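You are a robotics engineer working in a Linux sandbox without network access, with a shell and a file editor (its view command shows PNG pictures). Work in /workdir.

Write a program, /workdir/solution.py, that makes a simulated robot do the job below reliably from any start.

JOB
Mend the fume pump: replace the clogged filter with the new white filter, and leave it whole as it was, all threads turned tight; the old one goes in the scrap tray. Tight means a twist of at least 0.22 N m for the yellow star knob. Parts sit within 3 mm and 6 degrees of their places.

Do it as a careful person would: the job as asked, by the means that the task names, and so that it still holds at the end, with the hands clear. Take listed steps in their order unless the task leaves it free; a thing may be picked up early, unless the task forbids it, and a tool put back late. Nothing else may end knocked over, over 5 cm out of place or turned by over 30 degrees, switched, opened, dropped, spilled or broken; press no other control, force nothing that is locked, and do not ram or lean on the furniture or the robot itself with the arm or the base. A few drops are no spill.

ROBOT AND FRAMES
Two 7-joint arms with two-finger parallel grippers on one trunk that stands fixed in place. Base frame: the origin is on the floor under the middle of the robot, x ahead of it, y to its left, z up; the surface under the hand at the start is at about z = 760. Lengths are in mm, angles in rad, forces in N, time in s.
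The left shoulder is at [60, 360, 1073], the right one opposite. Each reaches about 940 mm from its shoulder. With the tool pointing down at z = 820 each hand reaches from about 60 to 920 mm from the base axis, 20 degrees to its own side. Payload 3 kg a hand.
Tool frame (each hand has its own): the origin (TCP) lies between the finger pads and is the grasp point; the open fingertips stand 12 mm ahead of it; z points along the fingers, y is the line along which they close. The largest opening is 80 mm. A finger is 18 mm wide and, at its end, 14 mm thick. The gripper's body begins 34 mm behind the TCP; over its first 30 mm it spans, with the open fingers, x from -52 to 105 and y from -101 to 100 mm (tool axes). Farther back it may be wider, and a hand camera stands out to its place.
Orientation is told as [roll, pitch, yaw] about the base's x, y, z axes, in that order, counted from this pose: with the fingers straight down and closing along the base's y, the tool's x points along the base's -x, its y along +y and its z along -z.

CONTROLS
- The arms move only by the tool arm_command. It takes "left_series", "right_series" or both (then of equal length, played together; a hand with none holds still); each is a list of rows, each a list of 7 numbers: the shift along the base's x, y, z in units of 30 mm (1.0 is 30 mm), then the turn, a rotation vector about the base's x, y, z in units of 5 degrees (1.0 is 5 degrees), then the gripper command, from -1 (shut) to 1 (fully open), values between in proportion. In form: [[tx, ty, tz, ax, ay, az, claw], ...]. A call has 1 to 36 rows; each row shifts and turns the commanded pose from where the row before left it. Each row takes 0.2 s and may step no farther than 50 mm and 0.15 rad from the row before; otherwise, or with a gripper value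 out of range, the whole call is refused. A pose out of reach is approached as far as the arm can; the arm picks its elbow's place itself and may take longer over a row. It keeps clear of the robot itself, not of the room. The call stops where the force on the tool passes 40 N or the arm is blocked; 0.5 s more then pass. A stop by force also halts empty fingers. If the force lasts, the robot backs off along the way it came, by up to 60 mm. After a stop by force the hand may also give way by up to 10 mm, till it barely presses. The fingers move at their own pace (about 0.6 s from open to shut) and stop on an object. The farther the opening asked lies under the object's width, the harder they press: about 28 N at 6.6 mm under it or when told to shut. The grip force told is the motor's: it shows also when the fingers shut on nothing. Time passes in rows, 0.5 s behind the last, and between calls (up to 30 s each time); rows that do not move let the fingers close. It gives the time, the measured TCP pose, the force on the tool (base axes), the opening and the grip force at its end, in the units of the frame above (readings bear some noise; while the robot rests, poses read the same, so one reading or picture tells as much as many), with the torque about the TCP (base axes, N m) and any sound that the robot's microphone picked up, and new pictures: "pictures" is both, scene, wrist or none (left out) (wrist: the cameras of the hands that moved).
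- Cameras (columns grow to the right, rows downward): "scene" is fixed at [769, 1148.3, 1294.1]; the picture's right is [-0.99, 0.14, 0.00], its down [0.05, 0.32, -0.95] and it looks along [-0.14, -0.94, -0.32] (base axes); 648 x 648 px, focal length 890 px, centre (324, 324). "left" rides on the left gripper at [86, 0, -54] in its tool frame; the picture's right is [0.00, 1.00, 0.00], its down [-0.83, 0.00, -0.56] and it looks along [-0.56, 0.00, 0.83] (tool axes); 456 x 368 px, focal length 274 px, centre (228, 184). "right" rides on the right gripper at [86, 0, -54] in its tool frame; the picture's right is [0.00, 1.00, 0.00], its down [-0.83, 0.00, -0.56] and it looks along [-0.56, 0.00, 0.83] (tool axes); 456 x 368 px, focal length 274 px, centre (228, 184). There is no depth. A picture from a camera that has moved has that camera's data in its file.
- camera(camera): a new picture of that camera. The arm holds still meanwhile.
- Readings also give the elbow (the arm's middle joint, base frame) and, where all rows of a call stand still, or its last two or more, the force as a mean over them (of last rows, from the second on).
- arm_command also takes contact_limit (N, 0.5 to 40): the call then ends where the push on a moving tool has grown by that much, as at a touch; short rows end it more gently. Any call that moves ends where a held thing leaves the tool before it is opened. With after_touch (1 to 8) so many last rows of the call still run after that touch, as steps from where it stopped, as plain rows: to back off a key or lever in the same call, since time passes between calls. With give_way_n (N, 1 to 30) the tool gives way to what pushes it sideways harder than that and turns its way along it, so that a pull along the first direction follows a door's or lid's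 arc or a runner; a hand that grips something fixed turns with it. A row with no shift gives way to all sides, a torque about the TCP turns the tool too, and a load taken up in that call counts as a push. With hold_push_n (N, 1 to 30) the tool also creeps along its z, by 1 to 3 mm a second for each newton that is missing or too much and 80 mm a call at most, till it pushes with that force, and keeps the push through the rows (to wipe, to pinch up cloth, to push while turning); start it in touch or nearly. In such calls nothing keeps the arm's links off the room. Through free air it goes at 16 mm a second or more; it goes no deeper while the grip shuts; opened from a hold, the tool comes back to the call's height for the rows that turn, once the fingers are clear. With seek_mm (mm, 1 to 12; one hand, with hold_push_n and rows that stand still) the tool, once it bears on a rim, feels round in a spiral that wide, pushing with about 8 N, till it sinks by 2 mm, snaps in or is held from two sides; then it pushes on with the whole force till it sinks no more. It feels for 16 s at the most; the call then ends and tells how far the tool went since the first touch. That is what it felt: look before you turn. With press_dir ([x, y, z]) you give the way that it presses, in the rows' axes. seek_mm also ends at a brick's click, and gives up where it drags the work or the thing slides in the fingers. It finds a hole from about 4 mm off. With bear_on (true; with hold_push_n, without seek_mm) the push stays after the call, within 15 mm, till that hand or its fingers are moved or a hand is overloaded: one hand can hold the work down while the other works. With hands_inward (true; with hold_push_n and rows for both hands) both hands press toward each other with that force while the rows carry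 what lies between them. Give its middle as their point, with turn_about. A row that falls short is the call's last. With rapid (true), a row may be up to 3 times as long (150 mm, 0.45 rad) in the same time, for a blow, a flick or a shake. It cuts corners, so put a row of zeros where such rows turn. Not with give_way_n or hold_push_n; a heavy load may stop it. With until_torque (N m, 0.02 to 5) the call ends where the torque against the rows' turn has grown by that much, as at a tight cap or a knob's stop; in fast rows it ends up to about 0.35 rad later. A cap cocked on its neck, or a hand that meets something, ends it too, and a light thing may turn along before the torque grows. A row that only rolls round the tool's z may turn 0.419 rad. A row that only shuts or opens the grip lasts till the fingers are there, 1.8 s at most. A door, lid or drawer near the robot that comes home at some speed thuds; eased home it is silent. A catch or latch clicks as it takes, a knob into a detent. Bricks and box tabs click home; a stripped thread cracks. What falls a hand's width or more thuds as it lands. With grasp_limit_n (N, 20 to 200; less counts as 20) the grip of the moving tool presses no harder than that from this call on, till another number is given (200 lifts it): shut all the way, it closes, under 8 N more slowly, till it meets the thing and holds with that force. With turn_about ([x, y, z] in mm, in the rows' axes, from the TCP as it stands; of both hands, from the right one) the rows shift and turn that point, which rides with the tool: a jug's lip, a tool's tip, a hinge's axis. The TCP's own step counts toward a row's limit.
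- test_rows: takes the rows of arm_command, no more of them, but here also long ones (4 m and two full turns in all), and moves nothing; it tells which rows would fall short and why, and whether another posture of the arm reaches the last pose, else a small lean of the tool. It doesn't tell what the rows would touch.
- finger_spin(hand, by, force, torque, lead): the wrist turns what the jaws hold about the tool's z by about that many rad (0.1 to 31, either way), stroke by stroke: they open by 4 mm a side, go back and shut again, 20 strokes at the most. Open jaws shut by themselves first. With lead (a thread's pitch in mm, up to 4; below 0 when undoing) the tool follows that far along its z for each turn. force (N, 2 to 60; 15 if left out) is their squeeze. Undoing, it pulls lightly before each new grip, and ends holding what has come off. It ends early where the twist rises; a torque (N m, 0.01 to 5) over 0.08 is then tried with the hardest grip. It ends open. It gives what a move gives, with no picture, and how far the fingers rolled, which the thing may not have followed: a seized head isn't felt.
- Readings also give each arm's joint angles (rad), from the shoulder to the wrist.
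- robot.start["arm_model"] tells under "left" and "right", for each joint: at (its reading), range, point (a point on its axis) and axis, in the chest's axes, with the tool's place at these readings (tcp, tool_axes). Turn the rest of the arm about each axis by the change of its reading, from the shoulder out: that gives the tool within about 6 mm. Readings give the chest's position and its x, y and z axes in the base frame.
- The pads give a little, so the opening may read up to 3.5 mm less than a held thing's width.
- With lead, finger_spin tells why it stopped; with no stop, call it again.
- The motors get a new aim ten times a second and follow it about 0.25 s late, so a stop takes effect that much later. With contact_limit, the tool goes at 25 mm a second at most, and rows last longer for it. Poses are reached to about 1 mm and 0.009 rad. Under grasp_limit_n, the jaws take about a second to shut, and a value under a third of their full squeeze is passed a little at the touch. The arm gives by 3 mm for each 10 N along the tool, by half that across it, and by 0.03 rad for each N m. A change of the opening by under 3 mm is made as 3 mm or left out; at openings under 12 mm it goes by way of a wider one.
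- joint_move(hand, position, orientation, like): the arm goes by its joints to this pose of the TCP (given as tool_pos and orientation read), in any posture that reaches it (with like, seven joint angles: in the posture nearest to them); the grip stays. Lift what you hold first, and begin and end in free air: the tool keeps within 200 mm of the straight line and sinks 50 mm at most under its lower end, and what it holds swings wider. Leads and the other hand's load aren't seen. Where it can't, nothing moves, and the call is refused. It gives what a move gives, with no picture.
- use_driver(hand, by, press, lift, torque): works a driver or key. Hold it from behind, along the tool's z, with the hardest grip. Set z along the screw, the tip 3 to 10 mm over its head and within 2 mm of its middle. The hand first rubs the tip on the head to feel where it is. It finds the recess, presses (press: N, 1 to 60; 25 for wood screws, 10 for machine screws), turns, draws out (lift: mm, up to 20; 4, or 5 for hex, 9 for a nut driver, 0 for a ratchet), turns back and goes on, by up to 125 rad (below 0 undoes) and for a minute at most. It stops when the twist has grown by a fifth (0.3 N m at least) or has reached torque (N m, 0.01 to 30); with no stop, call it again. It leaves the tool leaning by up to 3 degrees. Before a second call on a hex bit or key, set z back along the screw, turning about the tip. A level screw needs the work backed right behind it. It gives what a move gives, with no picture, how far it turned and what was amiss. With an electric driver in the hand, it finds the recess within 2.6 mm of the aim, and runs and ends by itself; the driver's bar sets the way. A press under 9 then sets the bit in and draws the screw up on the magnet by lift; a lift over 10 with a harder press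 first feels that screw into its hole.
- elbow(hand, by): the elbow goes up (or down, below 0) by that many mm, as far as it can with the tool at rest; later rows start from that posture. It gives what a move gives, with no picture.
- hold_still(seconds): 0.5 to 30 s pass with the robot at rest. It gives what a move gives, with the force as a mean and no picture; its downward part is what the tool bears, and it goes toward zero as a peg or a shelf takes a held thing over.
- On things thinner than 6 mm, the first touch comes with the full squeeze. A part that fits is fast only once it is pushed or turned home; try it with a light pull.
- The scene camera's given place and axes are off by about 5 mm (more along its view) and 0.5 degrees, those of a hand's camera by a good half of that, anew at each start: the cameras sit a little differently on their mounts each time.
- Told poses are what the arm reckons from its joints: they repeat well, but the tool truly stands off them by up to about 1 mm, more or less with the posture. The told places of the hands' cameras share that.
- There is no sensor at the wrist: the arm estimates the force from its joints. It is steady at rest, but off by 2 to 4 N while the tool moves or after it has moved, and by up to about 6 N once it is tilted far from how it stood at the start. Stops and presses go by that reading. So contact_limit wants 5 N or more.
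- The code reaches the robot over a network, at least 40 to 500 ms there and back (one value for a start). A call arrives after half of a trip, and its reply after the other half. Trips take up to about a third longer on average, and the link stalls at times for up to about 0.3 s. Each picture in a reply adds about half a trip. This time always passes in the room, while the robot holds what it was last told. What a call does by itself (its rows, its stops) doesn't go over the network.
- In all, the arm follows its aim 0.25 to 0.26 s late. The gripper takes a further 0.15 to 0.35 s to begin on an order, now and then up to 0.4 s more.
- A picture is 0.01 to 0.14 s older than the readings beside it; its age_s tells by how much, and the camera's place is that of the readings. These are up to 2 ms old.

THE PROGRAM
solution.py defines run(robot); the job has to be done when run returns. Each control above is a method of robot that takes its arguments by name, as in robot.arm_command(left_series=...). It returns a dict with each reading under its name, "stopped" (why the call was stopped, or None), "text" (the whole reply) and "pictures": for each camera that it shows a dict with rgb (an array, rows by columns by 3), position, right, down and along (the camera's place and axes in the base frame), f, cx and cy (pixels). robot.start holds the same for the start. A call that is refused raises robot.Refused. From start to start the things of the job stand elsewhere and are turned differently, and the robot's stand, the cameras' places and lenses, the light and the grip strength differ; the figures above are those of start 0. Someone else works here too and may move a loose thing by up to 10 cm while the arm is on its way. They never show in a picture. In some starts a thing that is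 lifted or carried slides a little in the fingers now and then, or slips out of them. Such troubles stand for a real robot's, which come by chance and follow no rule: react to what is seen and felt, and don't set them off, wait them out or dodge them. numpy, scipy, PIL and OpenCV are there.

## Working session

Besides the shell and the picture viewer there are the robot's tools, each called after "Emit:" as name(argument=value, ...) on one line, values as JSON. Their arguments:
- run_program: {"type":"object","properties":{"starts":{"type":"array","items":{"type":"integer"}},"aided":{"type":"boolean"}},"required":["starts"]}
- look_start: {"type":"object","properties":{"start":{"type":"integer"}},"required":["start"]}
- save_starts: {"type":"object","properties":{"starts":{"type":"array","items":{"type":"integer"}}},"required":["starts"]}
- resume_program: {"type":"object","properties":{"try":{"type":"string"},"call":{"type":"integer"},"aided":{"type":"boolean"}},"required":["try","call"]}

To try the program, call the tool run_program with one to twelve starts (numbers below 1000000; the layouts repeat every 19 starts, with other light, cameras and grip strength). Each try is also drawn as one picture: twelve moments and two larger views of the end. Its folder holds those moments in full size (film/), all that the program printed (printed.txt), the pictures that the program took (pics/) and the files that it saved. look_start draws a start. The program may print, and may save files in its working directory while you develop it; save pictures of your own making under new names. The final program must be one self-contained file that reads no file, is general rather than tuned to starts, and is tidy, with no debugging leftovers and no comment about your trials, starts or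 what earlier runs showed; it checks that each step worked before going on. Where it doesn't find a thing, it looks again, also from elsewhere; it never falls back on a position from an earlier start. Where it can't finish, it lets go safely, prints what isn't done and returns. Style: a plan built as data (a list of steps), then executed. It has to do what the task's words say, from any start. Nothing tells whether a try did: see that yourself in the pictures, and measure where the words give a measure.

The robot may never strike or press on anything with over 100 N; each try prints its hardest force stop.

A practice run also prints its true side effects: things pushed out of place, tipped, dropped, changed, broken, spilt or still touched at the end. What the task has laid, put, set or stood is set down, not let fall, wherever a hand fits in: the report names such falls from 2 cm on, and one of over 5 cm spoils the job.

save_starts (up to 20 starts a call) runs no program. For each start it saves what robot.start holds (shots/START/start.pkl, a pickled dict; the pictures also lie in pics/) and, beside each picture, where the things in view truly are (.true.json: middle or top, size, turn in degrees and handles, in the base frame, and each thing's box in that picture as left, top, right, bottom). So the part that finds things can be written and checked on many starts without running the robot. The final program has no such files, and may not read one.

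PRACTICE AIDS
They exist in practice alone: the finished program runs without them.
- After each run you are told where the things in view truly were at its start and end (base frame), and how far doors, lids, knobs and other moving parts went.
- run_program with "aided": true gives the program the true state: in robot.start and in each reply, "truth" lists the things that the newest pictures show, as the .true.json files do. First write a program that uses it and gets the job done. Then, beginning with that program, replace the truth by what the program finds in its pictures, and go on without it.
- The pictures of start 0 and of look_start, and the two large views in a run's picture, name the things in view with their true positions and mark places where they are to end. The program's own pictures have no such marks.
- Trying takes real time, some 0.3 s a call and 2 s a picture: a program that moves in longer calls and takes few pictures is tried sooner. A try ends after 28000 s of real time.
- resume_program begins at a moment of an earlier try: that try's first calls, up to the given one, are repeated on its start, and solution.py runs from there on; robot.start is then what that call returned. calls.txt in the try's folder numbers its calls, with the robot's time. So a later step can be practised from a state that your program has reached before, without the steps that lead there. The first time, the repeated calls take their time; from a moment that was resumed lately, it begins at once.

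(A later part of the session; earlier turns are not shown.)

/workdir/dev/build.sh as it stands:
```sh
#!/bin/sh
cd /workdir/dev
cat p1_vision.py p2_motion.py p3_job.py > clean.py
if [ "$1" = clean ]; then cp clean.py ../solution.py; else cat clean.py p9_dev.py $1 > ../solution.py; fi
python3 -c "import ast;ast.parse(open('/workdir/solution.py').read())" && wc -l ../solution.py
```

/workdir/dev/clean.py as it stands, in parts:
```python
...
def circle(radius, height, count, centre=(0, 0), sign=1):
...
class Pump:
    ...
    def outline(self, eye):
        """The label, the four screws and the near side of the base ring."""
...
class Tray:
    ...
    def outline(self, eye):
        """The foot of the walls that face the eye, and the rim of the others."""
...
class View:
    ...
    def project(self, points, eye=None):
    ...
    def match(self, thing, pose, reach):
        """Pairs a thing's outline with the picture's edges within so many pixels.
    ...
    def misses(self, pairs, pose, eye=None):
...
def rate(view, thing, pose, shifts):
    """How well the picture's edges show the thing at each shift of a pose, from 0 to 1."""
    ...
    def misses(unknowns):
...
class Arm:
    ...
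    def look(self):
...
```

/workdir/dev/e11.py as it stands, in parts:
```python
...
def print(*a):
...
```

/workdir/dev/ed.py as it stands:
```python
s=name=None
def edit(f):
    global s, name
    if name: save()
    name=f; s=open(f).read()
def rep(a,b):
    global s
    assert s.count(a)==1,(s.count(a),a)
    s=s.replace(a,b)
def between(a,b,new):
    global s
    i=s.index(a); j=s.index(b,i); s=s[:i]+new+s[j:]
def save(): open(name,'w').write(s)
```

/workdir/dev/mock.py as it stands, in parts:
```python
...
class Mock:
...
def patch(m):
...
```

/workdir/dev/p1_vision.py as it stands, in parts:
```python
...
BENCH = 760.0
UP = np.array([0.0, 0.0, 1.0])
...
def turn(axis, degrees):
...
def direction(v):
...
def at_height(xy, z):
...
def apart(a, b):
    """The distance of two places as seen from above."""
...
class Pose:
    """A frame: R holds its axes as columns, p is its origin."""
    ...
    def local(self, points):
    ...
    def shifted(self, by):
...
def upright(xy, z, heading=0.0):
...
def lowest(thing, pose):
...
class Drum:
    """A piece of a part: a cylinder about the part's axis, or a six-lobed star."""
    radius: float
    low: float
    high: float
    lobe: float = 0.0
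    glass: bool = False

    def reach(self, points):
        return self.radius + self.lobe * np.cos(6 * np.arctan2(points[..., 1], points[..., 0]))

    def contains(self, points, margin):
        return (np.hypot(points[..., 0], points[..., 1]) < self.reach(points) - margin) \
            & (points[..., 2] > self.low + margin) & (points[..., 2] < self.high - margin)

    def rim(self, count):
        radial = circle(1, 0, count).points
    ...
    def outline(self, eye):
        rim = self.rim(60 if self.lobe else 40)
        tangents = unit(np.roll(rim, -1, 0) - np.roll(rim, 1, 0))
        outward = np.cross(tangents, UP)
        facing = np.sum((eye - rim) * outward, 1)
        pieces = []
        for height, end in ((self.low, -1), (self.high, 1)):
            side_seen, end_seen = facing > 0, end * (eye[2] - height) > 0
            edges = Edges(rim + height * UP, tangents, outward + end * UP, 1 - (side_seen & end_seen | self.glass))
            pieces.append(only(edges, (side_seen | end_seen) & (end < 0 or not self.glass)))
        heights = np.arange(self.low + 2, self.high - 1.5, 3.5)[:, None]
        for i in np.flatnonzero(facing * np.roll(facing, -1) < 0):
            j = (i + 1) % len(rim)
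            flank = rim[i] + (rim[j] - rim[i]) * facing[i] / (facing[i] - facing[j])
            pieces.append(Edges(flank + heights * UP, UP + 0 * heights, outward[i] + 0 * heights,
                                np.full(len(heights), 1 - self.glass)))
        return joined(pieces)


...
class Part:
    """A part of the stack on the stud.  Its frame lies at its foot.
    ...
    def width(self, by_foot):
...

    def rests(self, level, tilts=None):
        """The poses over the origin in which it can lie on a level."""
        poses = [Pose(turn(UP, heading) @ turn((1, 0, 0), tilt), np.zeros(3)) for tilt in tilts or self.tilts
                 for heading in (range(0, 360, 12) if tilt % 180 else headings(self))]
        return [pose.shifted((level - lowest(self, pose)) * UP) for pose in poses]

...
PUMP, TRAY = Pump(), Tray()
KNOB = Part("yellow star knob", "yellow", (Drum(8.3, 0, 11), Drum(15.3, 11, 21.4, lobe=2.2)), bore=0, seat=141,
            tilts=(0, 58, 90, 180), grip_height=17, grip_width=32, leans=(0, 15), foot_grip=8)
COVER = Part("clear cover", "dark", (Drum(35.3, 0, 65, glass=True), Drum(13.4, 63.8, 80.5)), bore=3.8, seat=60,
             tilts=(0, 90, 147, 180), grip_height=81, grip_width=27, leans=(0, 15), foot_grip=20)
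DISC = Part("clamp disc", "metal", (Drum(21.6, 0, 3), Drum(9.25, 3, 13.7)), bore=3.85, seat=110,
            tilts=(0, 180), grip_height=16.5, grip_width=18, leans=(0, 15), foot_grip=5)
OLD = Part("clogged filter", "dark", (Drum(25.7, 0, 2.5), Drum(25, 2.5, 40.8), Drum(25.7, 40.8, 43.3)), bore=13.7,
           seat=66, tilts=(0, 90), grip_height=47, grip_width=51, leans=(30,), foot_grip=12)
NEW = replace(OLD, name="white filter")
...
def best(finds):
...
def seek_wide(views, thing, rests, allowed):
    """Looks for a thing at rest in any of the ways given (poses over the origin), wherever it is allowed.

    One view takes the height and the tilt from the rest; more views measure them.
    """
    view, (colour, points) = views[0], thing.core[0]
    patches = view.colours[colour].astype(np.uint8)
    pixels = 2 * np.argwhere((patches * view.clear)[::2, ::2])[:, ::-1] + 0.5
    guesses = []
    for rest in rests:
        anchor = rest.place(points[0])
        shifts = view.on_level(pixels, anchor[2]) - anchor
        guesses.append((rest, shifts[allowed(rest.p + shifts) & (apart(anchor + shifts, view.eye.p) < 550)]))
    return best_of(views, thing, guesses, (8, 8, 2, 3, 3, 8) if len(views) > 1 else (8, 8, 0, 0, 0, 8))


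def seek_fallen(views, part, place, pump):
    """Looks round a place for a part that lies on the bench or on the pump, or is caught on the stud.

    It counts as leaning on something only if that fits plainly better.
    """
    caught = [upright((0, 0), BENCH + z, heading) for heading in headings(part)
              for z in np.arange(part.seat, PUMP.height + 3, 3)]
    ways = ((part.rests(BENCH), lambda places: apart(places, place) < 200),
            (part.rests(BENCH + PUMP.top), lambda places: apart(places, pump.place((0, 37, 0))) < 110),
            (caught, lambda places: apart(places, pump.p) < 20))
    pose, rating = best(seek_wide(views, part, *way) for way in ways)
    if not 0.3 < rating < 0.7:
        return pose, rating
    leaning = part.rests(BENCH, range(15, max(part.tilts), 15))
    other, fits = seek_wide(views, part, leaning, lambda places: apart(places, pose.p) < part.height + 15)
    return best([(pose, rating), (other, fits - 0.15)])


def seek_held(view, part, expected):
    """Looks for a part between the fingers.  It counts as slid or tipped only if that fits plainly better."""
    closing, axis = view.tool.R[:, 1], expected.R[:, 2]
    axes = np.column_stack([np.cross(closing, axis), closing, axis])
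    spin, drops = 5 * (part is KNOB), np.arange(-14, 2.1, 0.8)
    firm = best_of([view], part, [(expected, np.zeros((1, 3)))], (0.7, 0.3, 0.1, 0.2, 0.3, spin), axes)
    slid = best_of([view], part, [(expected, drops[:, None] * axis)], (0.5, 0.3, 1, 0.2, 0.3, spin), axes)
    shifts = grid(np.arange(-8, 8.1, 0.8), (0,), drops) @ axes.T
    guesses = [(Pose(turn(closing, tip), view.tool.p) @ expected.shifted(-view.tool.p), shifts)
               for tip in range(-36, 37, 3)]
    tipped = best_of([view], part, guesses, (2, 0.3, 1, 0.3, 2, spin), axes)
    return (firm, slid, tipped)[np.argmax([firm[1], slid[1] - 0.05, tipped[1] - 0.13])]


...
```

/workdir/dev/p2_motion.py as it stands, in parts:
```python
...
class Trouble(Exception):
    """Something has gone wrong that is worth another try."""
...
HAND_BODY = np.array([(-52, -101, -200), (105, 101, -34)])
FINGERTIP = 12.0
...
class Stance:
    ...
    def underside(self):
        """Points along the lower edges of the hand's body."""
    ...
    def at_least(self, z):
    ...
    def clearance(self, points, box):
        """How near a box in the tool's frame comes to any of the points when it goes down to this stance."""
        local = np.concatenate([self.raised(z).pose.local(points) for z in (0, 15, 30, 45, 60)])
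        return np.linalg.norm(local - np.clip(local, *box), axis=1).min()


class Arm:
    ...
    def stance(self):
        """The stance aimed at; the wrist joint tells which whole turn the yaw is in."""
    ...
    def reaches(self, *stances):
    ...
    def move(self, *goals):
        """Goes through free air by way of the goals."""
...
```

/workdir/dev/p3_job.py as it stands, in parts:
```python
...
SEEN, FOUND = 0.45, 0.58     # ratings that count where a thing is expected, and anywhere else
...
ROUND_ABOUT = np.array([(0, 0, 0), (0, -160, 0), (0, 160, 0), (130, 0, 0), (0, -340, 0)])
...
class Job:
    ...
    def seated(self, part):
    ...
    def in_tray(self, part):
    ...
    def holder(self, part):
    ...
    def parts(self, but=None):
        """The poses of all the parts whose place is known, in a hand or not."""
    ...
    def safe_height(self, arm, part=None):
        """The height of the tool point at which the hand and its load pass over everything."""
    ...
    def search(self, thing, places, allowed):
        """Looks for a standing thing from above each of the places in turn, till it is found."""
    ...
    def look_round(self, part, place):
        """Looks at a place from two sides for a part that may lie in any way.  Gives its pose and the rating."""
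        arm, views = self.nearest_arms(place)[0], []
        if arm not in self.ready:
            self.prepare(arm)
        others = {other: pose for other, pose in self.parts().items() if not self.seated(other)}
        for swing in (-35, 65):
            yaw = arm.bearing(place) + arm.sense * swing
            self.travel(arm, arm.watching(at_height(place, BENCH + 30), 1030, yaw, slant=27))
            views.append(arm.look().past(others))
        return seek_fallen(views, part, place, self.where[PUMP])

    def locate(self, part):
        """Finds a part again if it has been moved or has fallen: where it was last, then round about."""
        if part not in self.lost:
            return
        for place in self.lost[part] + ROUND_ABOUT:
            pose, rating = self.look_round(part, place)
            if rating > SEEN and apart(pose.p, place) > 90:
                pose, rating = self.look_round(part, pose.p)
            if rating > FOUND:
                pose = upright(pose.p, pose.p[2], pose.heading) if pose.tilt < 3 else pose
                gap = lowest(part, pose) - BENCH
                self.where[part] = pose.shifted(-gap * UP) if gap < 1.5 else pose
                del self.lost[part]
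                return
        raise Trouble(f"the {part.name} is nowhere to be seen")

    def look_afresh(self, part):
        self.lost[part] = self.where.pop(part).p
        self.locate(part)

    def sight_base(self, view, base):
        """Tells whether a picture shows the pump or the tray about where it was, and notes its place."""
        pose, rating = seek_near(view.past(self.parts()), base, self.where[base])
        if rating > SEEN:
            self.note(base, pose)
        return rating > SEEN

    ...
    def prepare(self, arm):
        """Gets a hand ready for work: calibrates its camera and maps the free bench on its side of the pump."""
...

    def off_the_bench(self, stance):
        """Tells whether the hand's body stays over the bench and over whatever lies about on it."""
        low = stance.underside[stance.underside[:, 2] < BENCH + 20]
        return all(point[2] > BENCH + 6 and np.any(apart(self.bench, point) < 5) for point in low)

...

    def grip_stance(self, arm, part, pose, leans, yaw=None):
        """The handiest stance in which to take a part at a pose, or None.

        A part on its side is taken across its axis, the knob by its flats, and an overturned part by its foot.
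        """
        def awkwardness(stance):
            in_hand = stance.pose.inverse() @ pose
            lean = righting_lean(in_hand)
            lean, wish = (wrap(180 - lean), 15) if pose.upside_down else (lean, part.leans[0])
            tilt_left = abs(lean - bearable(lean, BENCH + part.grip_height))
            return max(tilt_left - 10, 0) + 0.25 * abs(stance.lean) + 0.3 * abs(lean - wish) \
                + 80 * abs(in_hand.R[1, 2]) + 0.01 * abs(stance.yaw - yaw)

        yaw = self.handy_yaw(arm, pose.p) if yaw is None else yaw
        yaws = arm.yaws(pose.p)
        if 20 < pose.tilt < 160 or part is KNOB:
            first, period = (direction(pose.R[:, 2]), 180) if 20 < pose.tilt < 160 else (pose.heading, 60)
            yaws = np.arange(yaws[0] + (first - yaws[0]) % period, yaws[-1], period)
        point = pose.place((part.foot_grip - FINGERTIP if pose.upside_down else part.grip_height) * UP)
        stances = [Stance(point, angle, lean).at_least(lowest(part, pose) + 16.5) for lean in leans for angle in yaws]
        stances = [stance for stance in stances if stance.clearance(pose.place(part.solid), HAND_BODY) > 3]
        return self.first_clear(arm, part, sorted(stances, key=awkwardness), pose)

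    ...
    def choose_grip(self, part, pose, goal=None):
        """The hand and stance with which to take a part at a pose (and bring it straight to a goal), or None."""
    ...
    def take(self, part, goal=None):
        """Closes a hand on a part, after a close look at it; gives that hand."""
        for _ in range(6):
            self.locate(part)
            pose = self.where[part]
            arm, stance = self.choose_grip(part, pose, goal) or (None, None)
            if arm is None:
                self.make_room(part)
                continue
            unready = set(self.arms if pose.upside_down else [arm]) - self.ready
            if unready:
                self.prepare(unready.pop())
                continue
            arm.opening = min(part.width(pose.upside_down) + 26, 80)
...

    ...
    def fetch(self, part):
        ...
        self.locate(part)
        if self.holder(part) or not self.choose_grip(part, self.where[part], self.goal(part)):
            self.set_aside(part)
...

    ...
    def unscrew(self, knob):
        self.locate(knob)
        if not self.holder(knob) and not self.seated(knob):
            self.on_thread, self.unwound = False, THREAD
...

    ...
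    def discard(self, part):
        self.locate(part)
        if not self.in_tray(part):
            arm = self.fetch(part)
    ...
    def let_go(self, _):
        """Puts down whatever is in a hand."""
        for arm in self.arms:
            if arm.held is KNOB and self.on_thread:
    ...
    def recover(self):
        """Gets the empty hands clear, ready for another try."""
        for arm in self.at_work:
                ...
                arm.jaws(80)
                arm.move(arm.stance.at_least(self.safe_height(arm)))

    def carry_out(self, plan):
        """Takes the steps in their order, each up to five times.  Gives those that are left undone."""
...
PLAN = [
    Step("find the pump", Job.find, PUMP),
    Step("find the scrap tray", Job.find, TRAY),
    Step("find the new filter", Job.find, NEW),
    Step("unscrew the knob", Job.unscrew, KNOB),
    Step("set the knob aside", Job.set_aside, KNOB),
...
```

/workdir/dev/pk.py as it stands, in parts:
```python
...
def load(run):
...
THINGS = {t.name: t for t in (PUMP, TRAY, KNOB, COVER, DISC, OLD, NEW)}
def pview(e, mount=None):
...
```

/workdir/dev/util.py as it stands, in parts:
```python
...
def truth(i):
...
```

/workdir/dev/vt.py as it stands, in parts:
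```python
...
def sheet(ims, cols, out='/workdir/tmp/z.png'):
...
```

```bash
cd /workdir/dev; export OMP_NUM_THREADS=1; python3 - <<'E'
from ed import *
edit('p1_vision.py')
between('def seek_fallen(','def seek_held(','''def seek_fallen(views, part, place, pump, others):
    """Looks round a place for a part that lies on the bench or the pump, is perched on something or leans on it.

    It is not to be mistaken for any of the others, and counts as leaning only if that fits plainly better.
    """
    def near(centre, radius):
        return lambda places: apart(places, centre) < radius

    past = [view.past(others) for view in views]
    pose, rating = best([seek_wide(past, part, part.rests(BENCH), near(place, 200)),
                         seek_wide(past, part, part.rests(BENCH + PUMP.top), near(pump.place((0, 37, 0)), 110))])
    finds = [(pose, rating)]
    if rating < 0.72:
        perched = [rest for level in np.arange(15, PUMP.height + 2, 4) for rest in part.rests(BENCH + level, (0, 20), 45)]
        finds.append(seek_wide(views, part, perched, lambda places: near(place, 70)(places) | near(pump.p, 25)(places)))
    if 0.3 < rating < 0.72:
        leaning = part.rests(BENCH, range(15, max(part.tilts), 15))
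        other, fits = seek_wide(past, part, leaning, near(pose.p, part.height + 15))
        finds.append((other, fits - 0.15))
    return best(finds)


''')
rep('''    def rests(self, level, tilts=None):''','''    def rests(self, level, tilts=None, step=12):''')
rep('''(range(0, 360, 12) if tilt % 180''','''(range(0, 360, step) if tilt % 180''')
rep('''(8, 8, 2, 3, 3, 8) if len(views) > 1''','''(8, 8, 4, 7, 7, 8) if len(views) > 1''')
edit('p3_job.py')
rep('''            views.append(arm.look().past(others))
        return seek_fallen(views, part, place, self.where[PUMP])''','''            views.append(arm.look())
        loose = {other: pose for other, pose in self.parts().items() if not self.seated(other)}
        return seek_fallen(views, part, place, self.where[PUMP], loose)''')
rep('''        others = {other: pose for other, pose in self.parts().items() if not self.seated(other)}
''','')
save()
E
cat > t28.py <<'E'
# all look-round picture pairs of some runs: rating and error of seek_fallen
from pk import *
import sys,re,glob
def pairs(pattern,most=3):
    for f in sorted(glob.glob(f'/workdir/runs/{pattern}/log.txt')):
        run=f.split('/')[-2]; pics=[]; n=0
        for l in open(f):
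            m=re.search(r' pic (\d+)',l)
            if m: pics.append(int(m[1]))
            if 'slipped' in l: n=0
            m=re.search(r'seek_fallen ([a-z ]+?) (\[|None)',l)
            if m:
                n+=1
                if n<=most: yield run,m[1],pics[-2:]
def case(run,name,pics):
    P=load(run); part=THINGS[name]; vs=[pview(P[k]) for k in pics]; t=P[pics[1]]['truth'][name]; c=np.array(t['centre'],float)
    v=vs[1]; yaw=P[pics[1]]['orientation'][2]; place=at_height(v.told.p[:2]+(v.told.p[2]-790)*np.tan(np.radians(27))*np.array([np.cos(yaw),np.sin(yaw)]),BENCH)
    pump=v.where[PUMP]; others={k:x for k,x in v.parts.items() if k is not part and not(apart(x.p,pump.p)<25 and x.p[2]>817)}
    return vs,part,place,pump,others,t,c
if __name__=='__main__':
    k,n=int(sys.argv[1]),int(sys.argv[2]); out=[]
    for i,(run,name,pics) in enumerate([p for pat in sys.argv[3:] for p in pairs(pat)]):
        if i%n!=k: continue
        vs,part,place,pump,others,t,c=case(run,name,pics)
        t0=time.time(); pose,r=seek_fallen(vs,part,place,pump,others)
        e=None if pose is None else pose.place(part.height/2*UP)-c
        print('ok   ' if e is not None and np.linalg.norm(e)<8 else 'WRONG',run,pics,name,t['tilt'],'d',round(apart(c,place)),None if pose is None else (round(pose.tilt),e.round(1).tolist(),round(lowest(part,pose))),f'r={r:.2f} {time.time()-t0:.0f}s',flush=True)
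E
for k in 0 1; do nohup python3 t28.py $k 2 '021_*' '020_*' '016_*' '017_start1*' > ../tmp/o$k.txt 2>&1 & done; sleep 560; cat ../tmp/o?.txt
```

```text
ok    021_start220 [8, 9] yellow star knob 0 d 4 (3, [0.1, -0.9, -1.2], 759) r=0.86 2s
ok    021_start220 [20, 21] clamp disc 0 d 66 (1, [-0.6, -0.3, -1.6], 758) r=0.78 3s
ok    021_start220 [41, 42] clamp disc 0 d 4 (2, [-0.3, -0.9, -1.3], 758) r=0.80 2s
ok    021_start220 [55, 56] yellow star knob 0 d 1 (5, [-0.1, -0.6, -1.4], 758) r=0.86 1s
ok    021_start221 [11, 12] yellow star knob 50 d 77 (52, [-0.8, 0.5, -1.0], 758) r=0.87 3s
ok    021_start221 [23, 24] clamp disc 0 d 165 (6, [-0.3, 1.8, -2.3], 756) r=0.67 32s
ok    021_start221 [40, 41] white filter 22 d 15 (20, [-1.2, 0.1, -1.4], 815) r=0.57 40s
WRONG 021_start221 [44, 45] white filter 22 d 176 (86, [37.5, 234.0, -58.8], 760) r=0.52 38s
ok    021_start222 [17, 18] clamp disc 180 d 44 (179, [0.1, -0.3, -1.2], 759) r=0.92 2s
ok    021_start222 [41, 42] clamp disc 0 d 10 (1, [0.0, -0.0, -1.3], 815) r=0.85 3s
ok    021_start223 [12, 13] yellow star knob 0 d 56 (3, [-1.1, -0.7, -0.3], 760) r=0.85 1s
ok    021_start223 [21, 22] clear cover 0 d 1 (0, [-0.5, -0.4, -1.3], 819) r=0.78 18s
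WRONG 021_start223 [29, 30] clamp disc 0 d 110 (172, [-11.3, -16.3, -44.4], 759) r=0.51 57s
ok    021_start224 [14, 15] clamp disc 0 d 43 (0, [-0.5, -0.6, -0.5], 760) r=0.77 4s
ok    021_start225 [8, 9] yellow star knob 0 d 5 (7, [0.5, 1.0, -1.7], 758) r=0.85 5s
WRONG 021_start226 [10, 11] yellow star knob 180 d 232 (96, [58.7, 449.4, 54.2], 809) r=0.32 1s
ok    021_start226 [34, 35] clogged filter 0 d 28 (0, [0.3, -1.4, -1.3], 759) r=0.87 18s
ok    021_start226 [52, 53] clear cover 0 d 67 (1, [-0.8, -0.1, -0.3], 759) r=0.83 6s
ok    021_start226 [65, 66] yellow star knob 0 d 3 (3, [-1.1, -0.4, -0.8], 759) r=0.86 3s
ok    021_start227 [14, 15] clear cover 28 d 19 (22, [-3.1, -2.1, -2.6], 826) r=0.69 85s
ok    021_start227 [18, 19] clear cover 28 d 4 (21, [-3.8, -3.0, -2.9], 826) r=0.62 79s
ok    020_start202 [31, 32] white filter 0 d 9 (0, [-0.5, 0.2, -1.6], 759) r=0.89 15s
ok    020_start202 [38, 39] white filter 0 d 0 (1, [-0.2, 0.1, -1.3], 759) r=0.88 11s
ok    020_start207 [35, 36] clear cover 180 d 151 (180, [0.3, -1.0, 0.6], 760) r=0.82 7s
ok    020_start210 [27, 28] clogged filter 0 d 2 (0, [-0.1, -2.5, -1.0], 761) r=0.83 18s
ok    020_start210 [31, 32] clogged filter 0 d 159 (0, [-0.0, -3.0, -1.2], 761) r=0.81 11s
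WRONG 016_start10 [21, 22] clogged filter 90 d 203 (91, [289.7, 226.2, 760.9], 761) r=0.43 69s
ok    021_start220 [17, 18] clamp disc 0 d 1 (1, [-0.1, -0.1, -0.9], 759) r=0.77 3s
ok    021_start220 [30, 31] clogged filter 0 d 11 (1, [-0.1, -0.7, -1.6], 758) r=0.90 19s
ok    021_start220 [48, 49] clear cover 0 d 9 (0, [0.1, 0.3, -0.5], 759) r=0.85 17s
ok    021_start221 [8, 9] yellow star knob 0 d 4 (4, [-1.2, 1.1, -0.9], 759) r=0.87 4s
ok    021_start221 [17, 18] clear cover 0 d 11 (1, [-0.6, 1.5, -0.2], 759) r=0.85 6s
ok    021_start221 [25, 26] clamp disc 0 d 36 (1, [-1.3, 1.3, -0.8], 759) r=0.78 2s
WRONG 021_start221 [42, 43] white filter 22 d 146 (86, [-2.0, -13.9, -61.6], 758) r=0.45 28s
ok    021_start222 [11, 12] clear cover 0 d 1 (0, [0.2, 0.3, -1.1], 819) r=0.78 19s
ok    021_start222 [27, 28] clogged filter 4 d 13 (4, [-0.2, -0.6, -1.9], 759) r=0.90 21s
ok    021_start223 [9, 10] yellow star knob 0 d 1 (7, [-0.9, -0.9, -1.1], 758) r=0.85 3s
ok    021_start223 [18, 19] clear cover 0 d 1 (0, [-0.4, 0.4, -1.4], 819) r=0.77 24s
ok    021_start223 [27, 28] clamp disc 0 d 13 (1, [-0.8, -0.1, -1.3], 802) r=0.82 64s
WRONG 021_start223 [31, 32] clamp disc 0 d 149 (176, [-7.5, -10.6, -41.2], 762) r=0.54 65s
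ok    021_start224 [17, 18] white filter 0 d 14 (1, [-0.4, -0.7, -1.0], 759) r=0.85 18s
WRONG 021_start226 [8, 9] yellow star knob 180 d 389 (7, [38.7, 492.2, 62.0], 821) r=0.38 3s
WRONG 021_start226 [16, 17] yellow star knob 180 d 546 (57, [64.3, 506.4, 53.0], 811) r=0.41 21s
ok    021_start226 [41, 42] white filter 0 d 25 (0, [-0.9, 0.6, -0.7], 760) r=0.76 14s
ok    021_start226 [55, 56] clear cover 90 d 64 (89, [0.1, 0.8, -1.7], 758) r=0.80 15s
ok    021_start227 [8, 9] yellow star knob 0 d 4 (5, [-1.2, 1.4, -1.8], 758) r=0.85 2s
ok    021_start227 [16, 17] clear cover 28 d 178 (23, [-3.0, -2.1, -2.6], 826) r=0.73 67s
ok    020_start202 [21, 22] clogged filter 0 d 2 (0, [-0.5, 0.4, -1.6], 825) r=0.65 67s
ok    020_start202 [34, 35] white filter 0 d 20 (0, [-0.2, 0.5, -1.7], 759) r=0.88 20s
ok    020_start204 [14, 15] clamp disc 0 d 1 (1, [-1.3, 0.0, -0.5], 869) r=0.76 42s
ok    020_start207 [37, 38] clear cover 180 d 2 (180, [0.5, -1.2, -0.3], 759) r=0.79 5s
```

```bash
cd /workdir/dev; export OMP_NUM_THREADS=1; cat > t29.py <<'E'
from t28 import *
ims=[]
for run,name,pics in (('021_start221','white filter',(40,41)),('016_start3','clogged filter',(34,35))):
    vs,part,place,pump,others,t,c=case(run,name,pics)
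    rests=[r for z in range(48,72,4) for r in part.rests(BENCH+z,(0,20),45)]
    pose,r=seek_wide(vs,part,rests,lambda p:apart(p,c)<25); print(r,pose.tilt)
    for v in vs:
        S=5; im=cv2.resize(v.rgb,None,fx=S,fy=S,interpolation=cv2.INTER_CUBIC); im=(255*(im/255.)**0.6).astype(np.uint8)
        pts,uv,n,sign=v.outline(part,pose); (p,uv2,n2,w),share=v.match(part,pose,2); print(share,rate(v,part,pose,np.zeros((1,3))))
        good={tuple(a) for a,b in zip(p,v.misses((p,uv2,n2,w*0+1),pose)) if abs(b)<1.1}
        for a,u,s in zip(pts,uv,sign): cv2.circle(im,tuple((u*S).astype(int)),3,(0,255,0) if tuple(a) in good else (255,0,0),-1 if s else 1)
        ims.append(cv2.getRectSubPix(im,(600,600),tuple(map(float,v.project(c)*S))))
sheet(ims,2)
E
python3 t29.py; tail -n +28 ../tmp/o0.txt;  tail -n +26 ../tmp/o1.txt
```

```text
0.5695506450027954 20.898494268496567
0.6868884540117413 [0.4]
0.7527352297592997 [0.44]
0.5954104969022787 0.5585798024559051
0.7726396917148357 [0.57]
0.6596153846153844 [0.38]
ok    016_start0 [8, 9] yellow star knob 60 d 45 (62, [0.7, 0.7, -1.3], 758) r=0.85 2s
```

View /workdir/tmp/z.png

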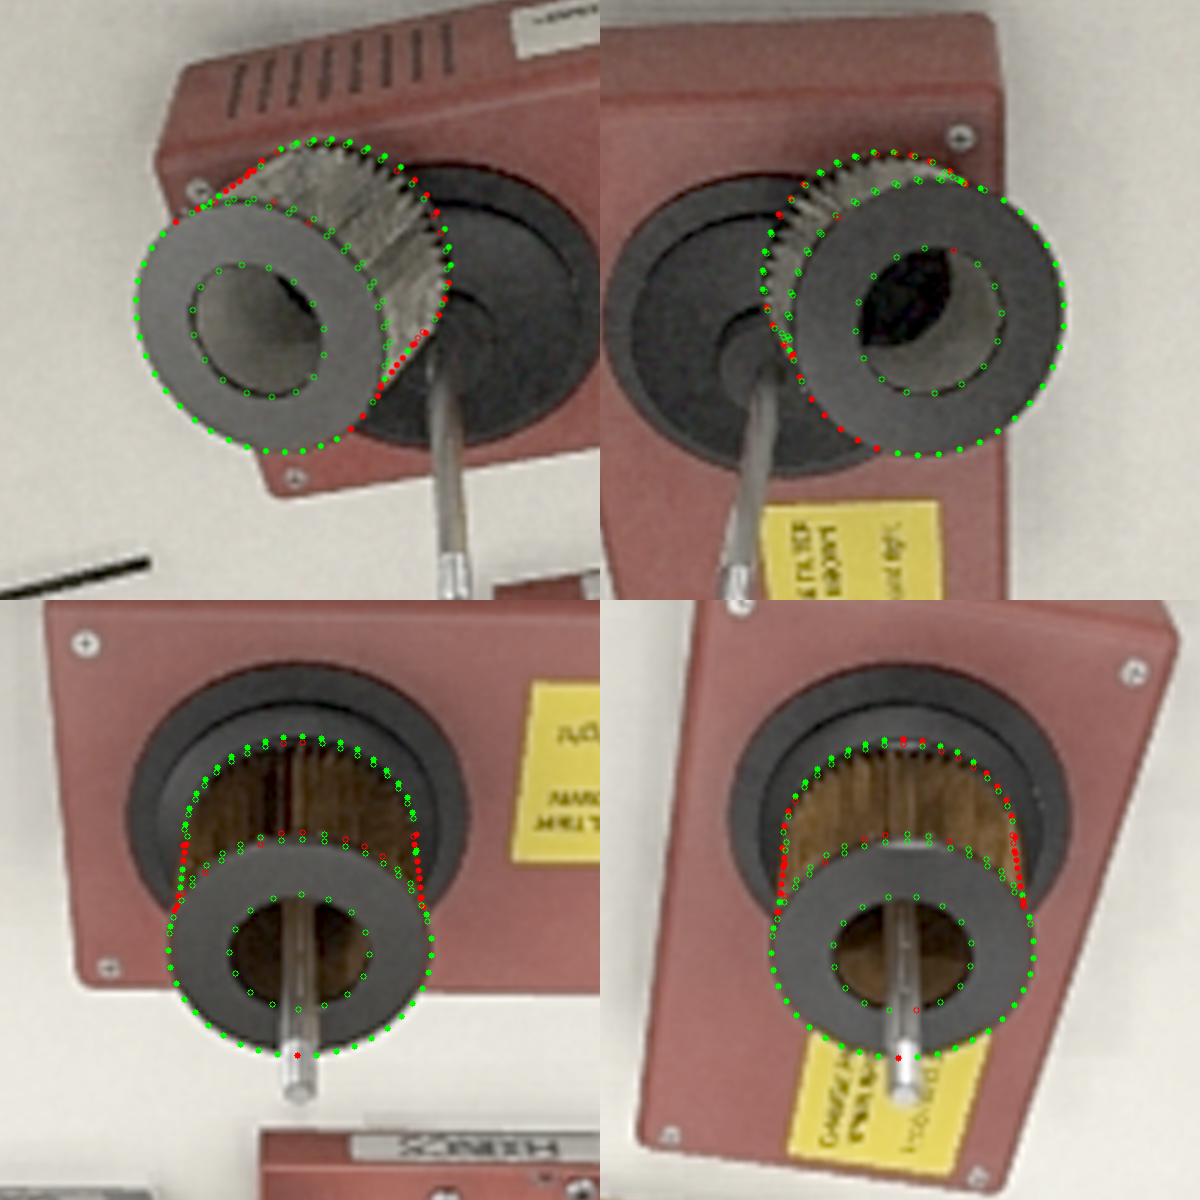

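```bash
cd /workdir/dev; export OMP_NUM_THREADS=1; pkill -f t28.py; cat ../tmp/o0.txt ../tmp/o1.txt | grep -E "016_|017_"; python3 - <<'E'
from ed import *
edit('p1_vision.py')
rep('''    glass: bool = False
''','''    glass: bool = False
    paper: bool = False   # like glass, it may be lighter than what is behind it
''')
rep('''np.full(len(heights), 1 - self.glass)))''','''np.full(len(heights), 1 - (self.glass or self.paper))))''')
rep('''OLD = Part("clogged filter", "dark", (Drum(25.7, 0, 2.5), Drum(25, 2.5, 40.8), Drum(25.7, 40.8, 43.3)), bore=13.7,
           seat=66, tilts=(0, 90), grip_height=47, grip_width=51, leans=(30,), foot_grip=12)''',
'''OLD = Part("clogged filter", "dark", (Drum(25.7, 0, 2.5), Drum(25, 2.5, 40.8, paper=True), Drum(25.7, 40.8, 43.3)),
           bore=13.7, seat=66, tilts=(0, 90), grip_height=47, grip_width=51, leans=(30,), foot_grip=12)''')
rep('''(8, 8, 4, 7, 7, 8) if len(views) > 1''','''(8, 8, 3, 4, 4, 8) if len(views) > 1''')
save()
E
python3 t29.py; cat > t30.py <<'E'
# replay the close looks at filters of some runs: rating and error
from pk import *
import sys,re,glob
rows=[]
for f in sorted(glob.glob('/workdir/runs/020_*/log.txt')):
    run=f.split('/')[-2]; P=load(run)
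    for l in open(f):
        m=re.search(r' pic (\d+)',l)
        if m: k=int(m[1])
        m=re.search(r'seek_(near|held) (\w+ filter) \[(.*?)\].*r=(\S+).*TRUE \[(.*?)\]',l)
        if m:
            v=pview(P[k]); part=THINGS[m[2]]; c=np.array(eval(m[5])); old=np.array([float(x) for x in m[3].split()])
            if np.linalg.norm(c-v.where[part].place(part.height/2*UP))>10: continue
            pose,r=(seek_near if m[1]=='near' else seek_held)(v,part,v.where[part])
            if pose is None: continue
            rows.append((m[1]=='held',float(m[4]),r,np.linalg.norm(old-pose.place(part.height/2*UP)),pose.tilt))
rows=np.array(rows)
for h in (0,1):
    a=rows[rows[:,0]==h]; print(h,len(a),'old',np.percentile(a[:,1],[0,10,50]),'new',np.percentile(a[:,2],[0,10,50]),'shift',np.percentile(a[:,3],[50,90,100]),'tilt',a[:,4].max())
E
python3 t30.py
```

```text
WRONG 016_start10 [21, 22] clogged filter 90 d 203 (91, [289.7, 226.2, 760.9], 761) r=0.43 69s
WRONG 016_start10 [25, 26] clogged filter 90 d 331 (92, [296.2, 224.1, 761.7], 761) r=0.44 81s
ok    016_start3 [9, 10] yellow star knob 58 d 73 (59, [-0.6, 0.5, -1.7], 758) r=0.81 2s
ok    016_start3 [17, 18] yellow star knob 0 d 3 (4, [-0.6, 0.7, -1.8], 758) r=0.86 2s
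ok    016_start0 [8, 9] yellow star knob 60 d 45 (62, [0.7, 0.7, -1.3], 758) r=0.85 2s
0.635201106346152 21.788000048133338
0.8193018480492807 [0.48]
0.7871396895787143 [0.46]
0.6760605159950224 0.08794893344424952
0.8172484599589318 [0.61]
0.8172484599589318 [0.46]
0 95 old [0.29 0.57 0.7 ] new [0.31 0.62 0.72] shift [0.07 0.16 0.77] tilt 4.436338000413295e-06
1 58 old [0.55 0.59 0.64] new [0.45 0.6  0.65] shift [0.37 1.   3.73] tilt 4.909146016997491
```

```bash
cd /workdir/dev; export OMP_NUM_THREADS=1; sed -i "s/^            rows.append(/            if m[1]=='held' and (np.linalg.norm(old-pose.place(part.height\/2*UP))>0.8 or r<0.56): print(run,k,m[2],m[4],round(r,2),'old err',(old-c).round(1),'new err',(pose.place(part.height\/2*UP)-c).round(1),round(pose.tilt,1),P[k]['truth'][m[2]]['tilt'])\n            rows.append(/" t30.py; python3 t30.py
```

```text
020_start201 21 clogged filter 0.64 0.71 old err [-0.1  0.4 -0.3] new err [ 1.   0.  -1.5] 3.4 0
020_start201 22 clogged filter 0.64 0.66 old err [-0.7  0.6  0.2] new err [0.5 0.3 0.1] 0.1 0
020_start202 27 clogged filter 0.58 0.64 old err [-1.   0.9  0.1] new err [ 1.4 -0.5 -2.3] 4.2 0
020_start202 28 clogged filter 0.55 0.45 old err [-0.1  0.7 -0.6] new err [-0.7  0.9  0. ] 0.4 0
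020_start210 21 clogged filter 0.64 0.74 old err [ 1.  -1.6 -0.4] new err [ 2.9 -1.6 -2.5] 4.9 0
020_start210 26 clogged filter 0.67 0.67 old err [ 0.1 -1.7 -0.4] new err [ 1.1 -1.8 -1. ] 0.0 0
020_start211 21 clogged filter 0.62 0.65 old err [-0.3  0.3 -0.3] new err [ 2.1 -1.1 -2.8] 4.5 0
020_start211 22 clogged filter 0.57 0.56 old err [ 0.4  1.4 -0.1] new err [0.3 1.6 0.1] 0.4 0
0 95 old [0.29 0.57 0.7 ] new [0.31 0.62 0.72] shift [0.07 0.16 0.77] tilt 4.436338000413295e-06
1 58 old [0.55 0.59 0.64] new [0.45 0.6  0.65] shift [0.37 1.   3.73] tilt 4.909146016997491
```

```bash
cd /workdir/dev; export OMP_NUM_THREADS=1; python3 - <<'E'
from ed import *
edit('p1_vision.py')
rep('''    paper: bool = False   # like glass, it may be lighter than what is behind it
''','')
rep('''1 - (self.glass or self.paper))))''','''1 - self.glass)))''')
rep('''OLD = Part("clogged filter", "dark", (Drum(25.7, 0, 2.5), Drum(25, 2.5, 40.8, paper=True), Drum(25.7, 40.8, 43.3)),
           bore=13.7, seat=66, tilts=(0, 90), grip_height=47, grip_width=51, leans=(30,), foot_grip=12)''',
'''OLD = Part("clogged filter", "dark", (Drum(25.7, 0, 2.5), Drum(25, 2.5, 40.8), Drum(25.7, 40.8, 43.3)), bore=13.7,
           seat=66, tilts=(0, 90), grip_height=47, grip_width=51, leans=(30,), foot_grip=12)''')
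rep('''    return best(finds)


def seek_held''','''    pose, rating = best(finds)
    on_pump = pose is not None and apart(pose.p, pump.p) < 60 and lowest(part, pose) > BENCH + PUMP.top - 3
    return pose, rating + 0.06 * on_pump   # less of an outline shows against the pump's dark ring


def seek_held''')
edit('p3_job.py')
between('''    def locate(self, part):''','''    def sight_base(''','''    def locate(self, part, last):
        """The pose of a part that has been moved or has fallen; it is sought where it was last, then round about."""
        for place in last + ROUND_ABOUT:
            pose, rating = self.look_round(part, place)
            if rating > SEEN and apart(pose.p, place) > 90:
                pose, rating = self.look_round(part, pose.p)
            if rating > FOUND:
                pose = upright(pose.p, pose.p[2], pose.heading) if pose.tilt < 7 else pose
                gap = lowest(part, pose) - BENCH
                return pose.shifted(-gap * UP) if gap < 1.5 else pose
        raise Trouble(f"the {part.name} is nowhere to be seen")

    def find_lost(self):
        for part, last in list(self.lost.items()):
            self.where[part] = self.locate(part, last)
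            del self.lost[part]

    def look_afresh(self, part):
        self.lost[part] = self.where.pop(part).p
        self.find_lost()

''')
rep('''            self.locate(part)
            pose = self.where[part]
''','''            pose = self.where[part]
''')
rep('''        self.locate(part)
        if self.holder(part) or not''','''        if self.holder(part) or not''')
rep('''        self.locate(knob)
''','')
rep('''        self.locate(part)
        if not self.in_tray(part):''','''        if not self.in_tray(part):''')
rep('''        """Gets the empty hands clear, ready for another try."""''','''        """Gets the empty hands clear and finds what has been lost, ready for another try."""''')
rep('''                arm.move(arm.stance.at_least(self.safe_height(arm)))
''','''                arm.move(arm.stance.at_least(self.safe_height(arm)))
        self.find_lost()
''')
rep('''        """Puts down whatever is in a hand."""
''','''        """Puts down whatever is in a hand, and gives up what is lost."""
        self.lost.clear()
''')
# clearance
between('''    def off_the_bench(''','''    def grip_stance(''','''    def low_over_clutter(self, stance):
        """Tells whether the hand's body comes close to the bench where that is not known to be free."""
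        low = stance.underside[stance.underside[:, 2] < BENCH + 20]
        return any(np.all(apart(self.bench, point) > 5) for point in low)

    def first_clear(self, arm, part, stances, pose):
        """The first of the stances for a part at a pose that is in reach and clear of all things, or None."""
        on_stud, z = self.on_stud(pose.p), self.safe_height(arm, part)
        points = [there.place(thing.solid) for thing, there in self.where.items()
                  if thing is not part and not (on_stud and self.seated(thing))]
        points = np.concatenate(points if on_stud else points + [self.where[PUMP].place(PUMP.stud)])
        beside = points[points[:, 2] > lowest(part, pose) + 3]
        spread = min(part.width(pose.upside_down) + 26, 80) / 2 + 18
        fingers = ((-12, -spread, -34), (12, spread, FINGERTIP))
        return next((stance for stance in sorted(stances, key=self.low_over_clutter)
                     if arm.reaches(stance, stance.at_least(z)) and stance.underside[:, 2].min() > BENCH + 6
                     and stance.clearance(points, HAND_BODY) > 7 and stance.clearance(beside, fingers) > 4), None)

''')
rep('''            return max(tilt_left - 10, 0) + 0.25 * abs(stance.lean) + 0.3 * abs(lean - wish) \\
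                + 80 * abs(in_hand.R[1, 2]) + 0.01 * abs(stance.yaw - yaw)
''','''            return max(tilt_left - 10, 0) + 0.25 * abs(stance.lean) + 0.3 * abs(lean - wish) \\
                + 80 * abs(in_hand.R[1, 2]) + 0.01 * abs(stance.yaw - yaw) + 40 * (stance.yaw not in square)
''')
rep('''        yaws = arm.yaws(pose.p)
        if 20 < pose.tilt < 160 or part is KNOB:
            first, period = (direction(pose.R[:, 2]), 180) if 20 < pose.tilt < 160 else (pose.heading, 60)
            yaws = np.arange(yaws[0] + (first - yaws[0]) % period, yaws[-1], period)
''','''        yaws = square = arm.yaws(pose.p)
        on_side = 35 < pose.tilt < 160
        if on_side or part is KNOB:
            first, period = (direction(pose.R[:, 2]), 180) if on_side else (pose.heading, 60)
            square = np.arange(yaws[0] + (first - yaws[0]) % period, yaws[-1], period)
            yaws = square if on_side else np.r_[square, yaws]
''')
rep('''min(points - 0''' if False else '''A part on its side is taken across its axis, the knob by its flats, and''','''A part on its side is taken across its axis, the knob best by its flats, and''')
edit('p2_motion.py')
rep('''np.linalg.norm(local - np.clip(local, *box), axis=1).min()''','''np.linalg.norm(local - np.clip(local, *box), axis=1).min(initial=np.inf)''')
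save()
E
./build.sh; python3 mock.py 0 9 10 | tail -6
cat > t31.py <<'E'
# map of the places at which a fallen part can be taken
from mock import *
import sys,time
def job_for(i):
    T=truth(i); m=Mock(T['yellow star knob']['centre'][:2],T['white filter']['centre'][:2]); patch(m)
    job=S.Job(m); job.carry_out(S.PLAN[:3]); job.prepare(job.arms[1]); return job
i=int(sys.argv[1]); job=job_for(i); pump=job.where[PUMP]; base=dict(job.where)
rng=np.random.default_rng(0)
for name,tilt in [a.split(':') for a in sys.argv[2:]]:
    part={'k':KNOB,'c':COVER,'d':DISC,'f':NEW}[name]; tilt=int(tilt); print(part.name,tilt,'(rows x, columns y from -200 to 340)')
    order=[KNOB,COVER,DISC,OLD,NEW]; job.where={t:p for t,p in base.items() if t not in order[:order.index(part)+1] and t is not NEW}
    solid=np.concatenate([p.place(t.solid) for t,p in job.where.items()]); n=bad=0
    for x in range(140,-141,-20):
        row=''
        for y in range(-200,341,20):
            pose=Pose(turn(UP,rng.uniform(0,360))@turn((1,0,0),tilt),np.zeros(3)); c=pump.p+(x,y,0)
            pose=pose.shifted(c-pose.place(part.height/2*UP)); top=abs(x)<50 and -53<y<127
            pose=pose.shifted((BENCH+PUMP.top*top-lowest(part,pose))*UP); pts=pose.place(part.solid); rel=pts-pump.p
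            hit=np.any(apart(pts,pump.p)<(40 if top else 0)) or (not top and np.any((abs(rel[:,0])<52)&(rel[:,1]>-55)&(rel[:,1]<129))) or (top and apart(c,pump.p)<45)
            tr=np.abs(job.where[TRAY].local(pts)[:,:2]); ins=np.all(tr<(46,53),1); hit=hit or (ins.any() and not ins.all())
            if hit: row+='#'; continue
            ch=job.choose_grip(part,pose); n+=1; bad+=not ch
            row+='X' if not ch else ch[0].side[0] if ch[1].lean==0 else ch[0].side[0].upper()
        print(f'{x:5d}',row)
    print(bad,'of',n)
E
(python3 t31.py 0 k:0 d:180 f:90 > ../tmp/o0.txt &  python3 t31.py 0 k:58 c:90 f:0 > ../tmp/o1.txt; wait); paste ../tmp/o0.txt ../tmp/o1.txt
```

```text
1514 ../solution.py
The pump is mended.
0 [735.  20.] t=537 calls=250 pics=40 tq=0.56 fir(-54,-176)y18l30 dir(-90,-295)y8l0 cor(-55,-455)y-7l0 knr(10,-295)y7l0
The pump is mended.
9 [785.  20.] t=786 calls=320 pics=40 tq=0.52 fir(-1,-122)y60l30 dir(50,-240)y-40l15 cor(15,-410)y-2l15 knr(-45,-250)y11l15
The pump is mended.
10 [785. -80.] t=537 calls=250 pics=40 tq=0.48 fir(-93,-177)y9l30 dir(30,-155)y69l0 cor(-50,-420)y-12l0 knr(15,-260)y2l0
yellow star knob 0 (rows x, columns y from -200 to 340)	yellow star knob 58 (rows x, columns y from -200 to 340)
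  140 RRRRRRXXXXXXXXXXLLLLLLLLLLLL	  140 RRXXXXXXXXXXXXXXXXXXXXXXXLXX
  120 RRRRRXXXXXXXXXXXXXLLLLLLLLLL	  120 RRRXXXXXXXXXXXXXXXXXXLLXLXLL
  100 RRRRRRXXXXXXXXXXXXXXlXllllll	  100 RRXXXXXXXXXXXXXXXXXXXXXXlXLl
   80 rrrrRRRXXXXXXXXXXXX#######ll	   80 rRXRRXXXXXXXXXXXXXXX######XL
   60 rrrrrRR###########X####X##ll	   60 RRXRRRX##########XX#####X#XL
   40 rrrrrRX#####XLLll#X##XXXX#ll	   40 RRRRXXR######XXXL#X##XXXX#XX
   20 rrrrRRX######XLll#X##XXXX#ll	   20 RRRRXXX######XXXX#X##XXX##XL
    0 rrrrrRX######XLll#X###XXX#ll	    0 RRRRXXX######XXLl#X#######XL
  -20 rrrRRRX######RRll#X#######ll	  -20 RrRXXXX######XLLR#X#######XX
  -40 rrrrrRR######RRll#XXXXLlllll	  -40 RRRrRXX#X####XLlL#XXXXXXXXXL
  -60 rrrrrRR##########XLLLLllllll	  -60 RRRRRXX###########LXXXXLXLLL
  -80 rrrrrRRRRXXXXRLLLLLLllllllll	  -80 RRRRRRXXXXXXXXXXLXLLXXLLLLLL
 -100 rrrrrRRRRRRRRRLLLLLlllllllll	 -100 RRRRRRRXXXRXXXXRRLLXLXlLLLLL
 -120 rrrrrrrrRRRrRRLLLLllllllllll	 -120 RRRRRXRRRRXRXXXXXlXLLLlLLLLL
 -140 rrrrrrrrrRRrrrllllllllllllll	 -140 RRRRRXRRRXXXRXLLlLXLLLLLLLLL
83 of 335	186 of 332
clamp disc 180 (rows x, columns y from -200 to 340)	clear cover 90 (rows x, columns y from -200 to 340)
  140 RRRRRRRXXXXXXXXXLLLLLLLLLLLL	  140 XXRXXXXXXXXXXXXXXXXXXXXXXLXX
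  120 RRRRRXXXXXXXXXXXXXLLLLLLLLLL	  120 XXXRXXXXXXXXXXXXXLX#XX##L#XX
  100 RRRRRRXXXXXXXXXXXXLXXXllllll	  100 RXXXXXXXXXX#XX##LXX########X
   80 rrrRRRRXXXXXXXXXXXL#######LL	   80 RXXRRR#####################X
   60 RRRRrRR###########L#######LL	   60 RXXXXX######################
   40 RRRRrRR######LlLL#L##XXX##LL	   40 XRXXX#########XXX###########
   20 RRRRrRR######LLLL#L##XXX##LL	   20 RXRXRX########RRL###########
    0 RRRRrRR#######LLL#L#######LL	    0 RXRRXX########XXX###########
  -20 RRRRrRR######RRLL#L#######LL	  -20 RXRRXX########XLX###########
  -40 RRRRrRR######RRLL#LLXXLLLLLL	  -40 RRRRXX########RXX##########L
  -60 RRRRrRR###########LLLLLLLLLL	  -60 RRRXXX#############XX#XXXLLL
  -80 RRRRRRRRRRRRRRLLLLLLLLLLLLLL	  -80 RRRXRX############LXLXLLLLLL
 -100 RRRRRrRRRRRRRRLLLLLlLLLLLLLL	 -100 RXRRXXR#X#X#RXX#XLLXLXLLLLLL
 -120 RRRRRRRrrrrrrrllllLLLLLLLLLL	 -120 RRRXXXRXXRRXXXXXLLXLLLLLLLLL
 -140 RRRRRRRRRRRRRRLLLLLLLLLLLLLL	 -140 RRRRXRXRRXXRRXXXLLLLXXLLLLLL
56 of 326	137 of 237
white filter 90 (rows x, columns y from -200 to 340)	white filter 0 (rows x, columns y from -200 to 340)
  140 XXXXXXXXXXXXXXXXXXXXXXXXXLLL	  140 RRRRRRRRRLLLLLLLLLLLLLLLLLLL
  120 XRRXXXXXXXXXXXXXXXXXXXXXXXLL	  120 RRRRRRRXXXXXXLLLLLLLLLLLLLLL
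  100 XXRXRXXXXXXXXXXXXXX#######LL	  100 RRRRRRRXXXXXLLLLLLLL######LL
   80 rXRRXXXX###X#X#X#XX########X	   80 RRRRRRRXXXXXXXXXllL########L
   60 RXrXXR#####################l	   60 RRRRRRR###########L########L
   40 RRRRXX########Lll#####XX###X	   40 RRRRRR#######LLLL#L##LLL###L
   20 RrRRXX########XXL#####XX###X	   20 RRRRRR########RLL#L##LLL###L
    0 RRRXRX########LLL#X########X	    0 RRRRRR########RLL#L########L
  -20 RRRXRX########XXL#########XL	  -20 RRRRRR########RLL#L########L
  -40 RRRRXR########lLl##X#L####XL	  -40 RRRRRR#######RRLL#LL######LL
  -60 RRrRRX############XXXXXLXLLL	  -60 RRRRRRR###########LLLLLLLLLL
  -80 RRRRXXXR######X##LXXXLXLLLLL	  -80 RRRRRRRRRRRRRRLLLLLLLLLLLLLL
 -100 RRXRRRXXRXRXRXXXXLLXLlLLLLLL	 -100 RRRRRRRRRRRRRRLLLLLLLLLLLLLL
 -120 RRRrRXXRRRXXXXXXXXLXLLLLLLLL	 -120 RRRRRRRRRRRRRRLLLLLLLLLLLLLL
 -140 RRRRXXrRRXRXXXXXXXlLLLLLLLLL	 -140 RRRRRRRRRRRRRRLLLLLLLLLLLLLL
150 of 277	20 of 301
```

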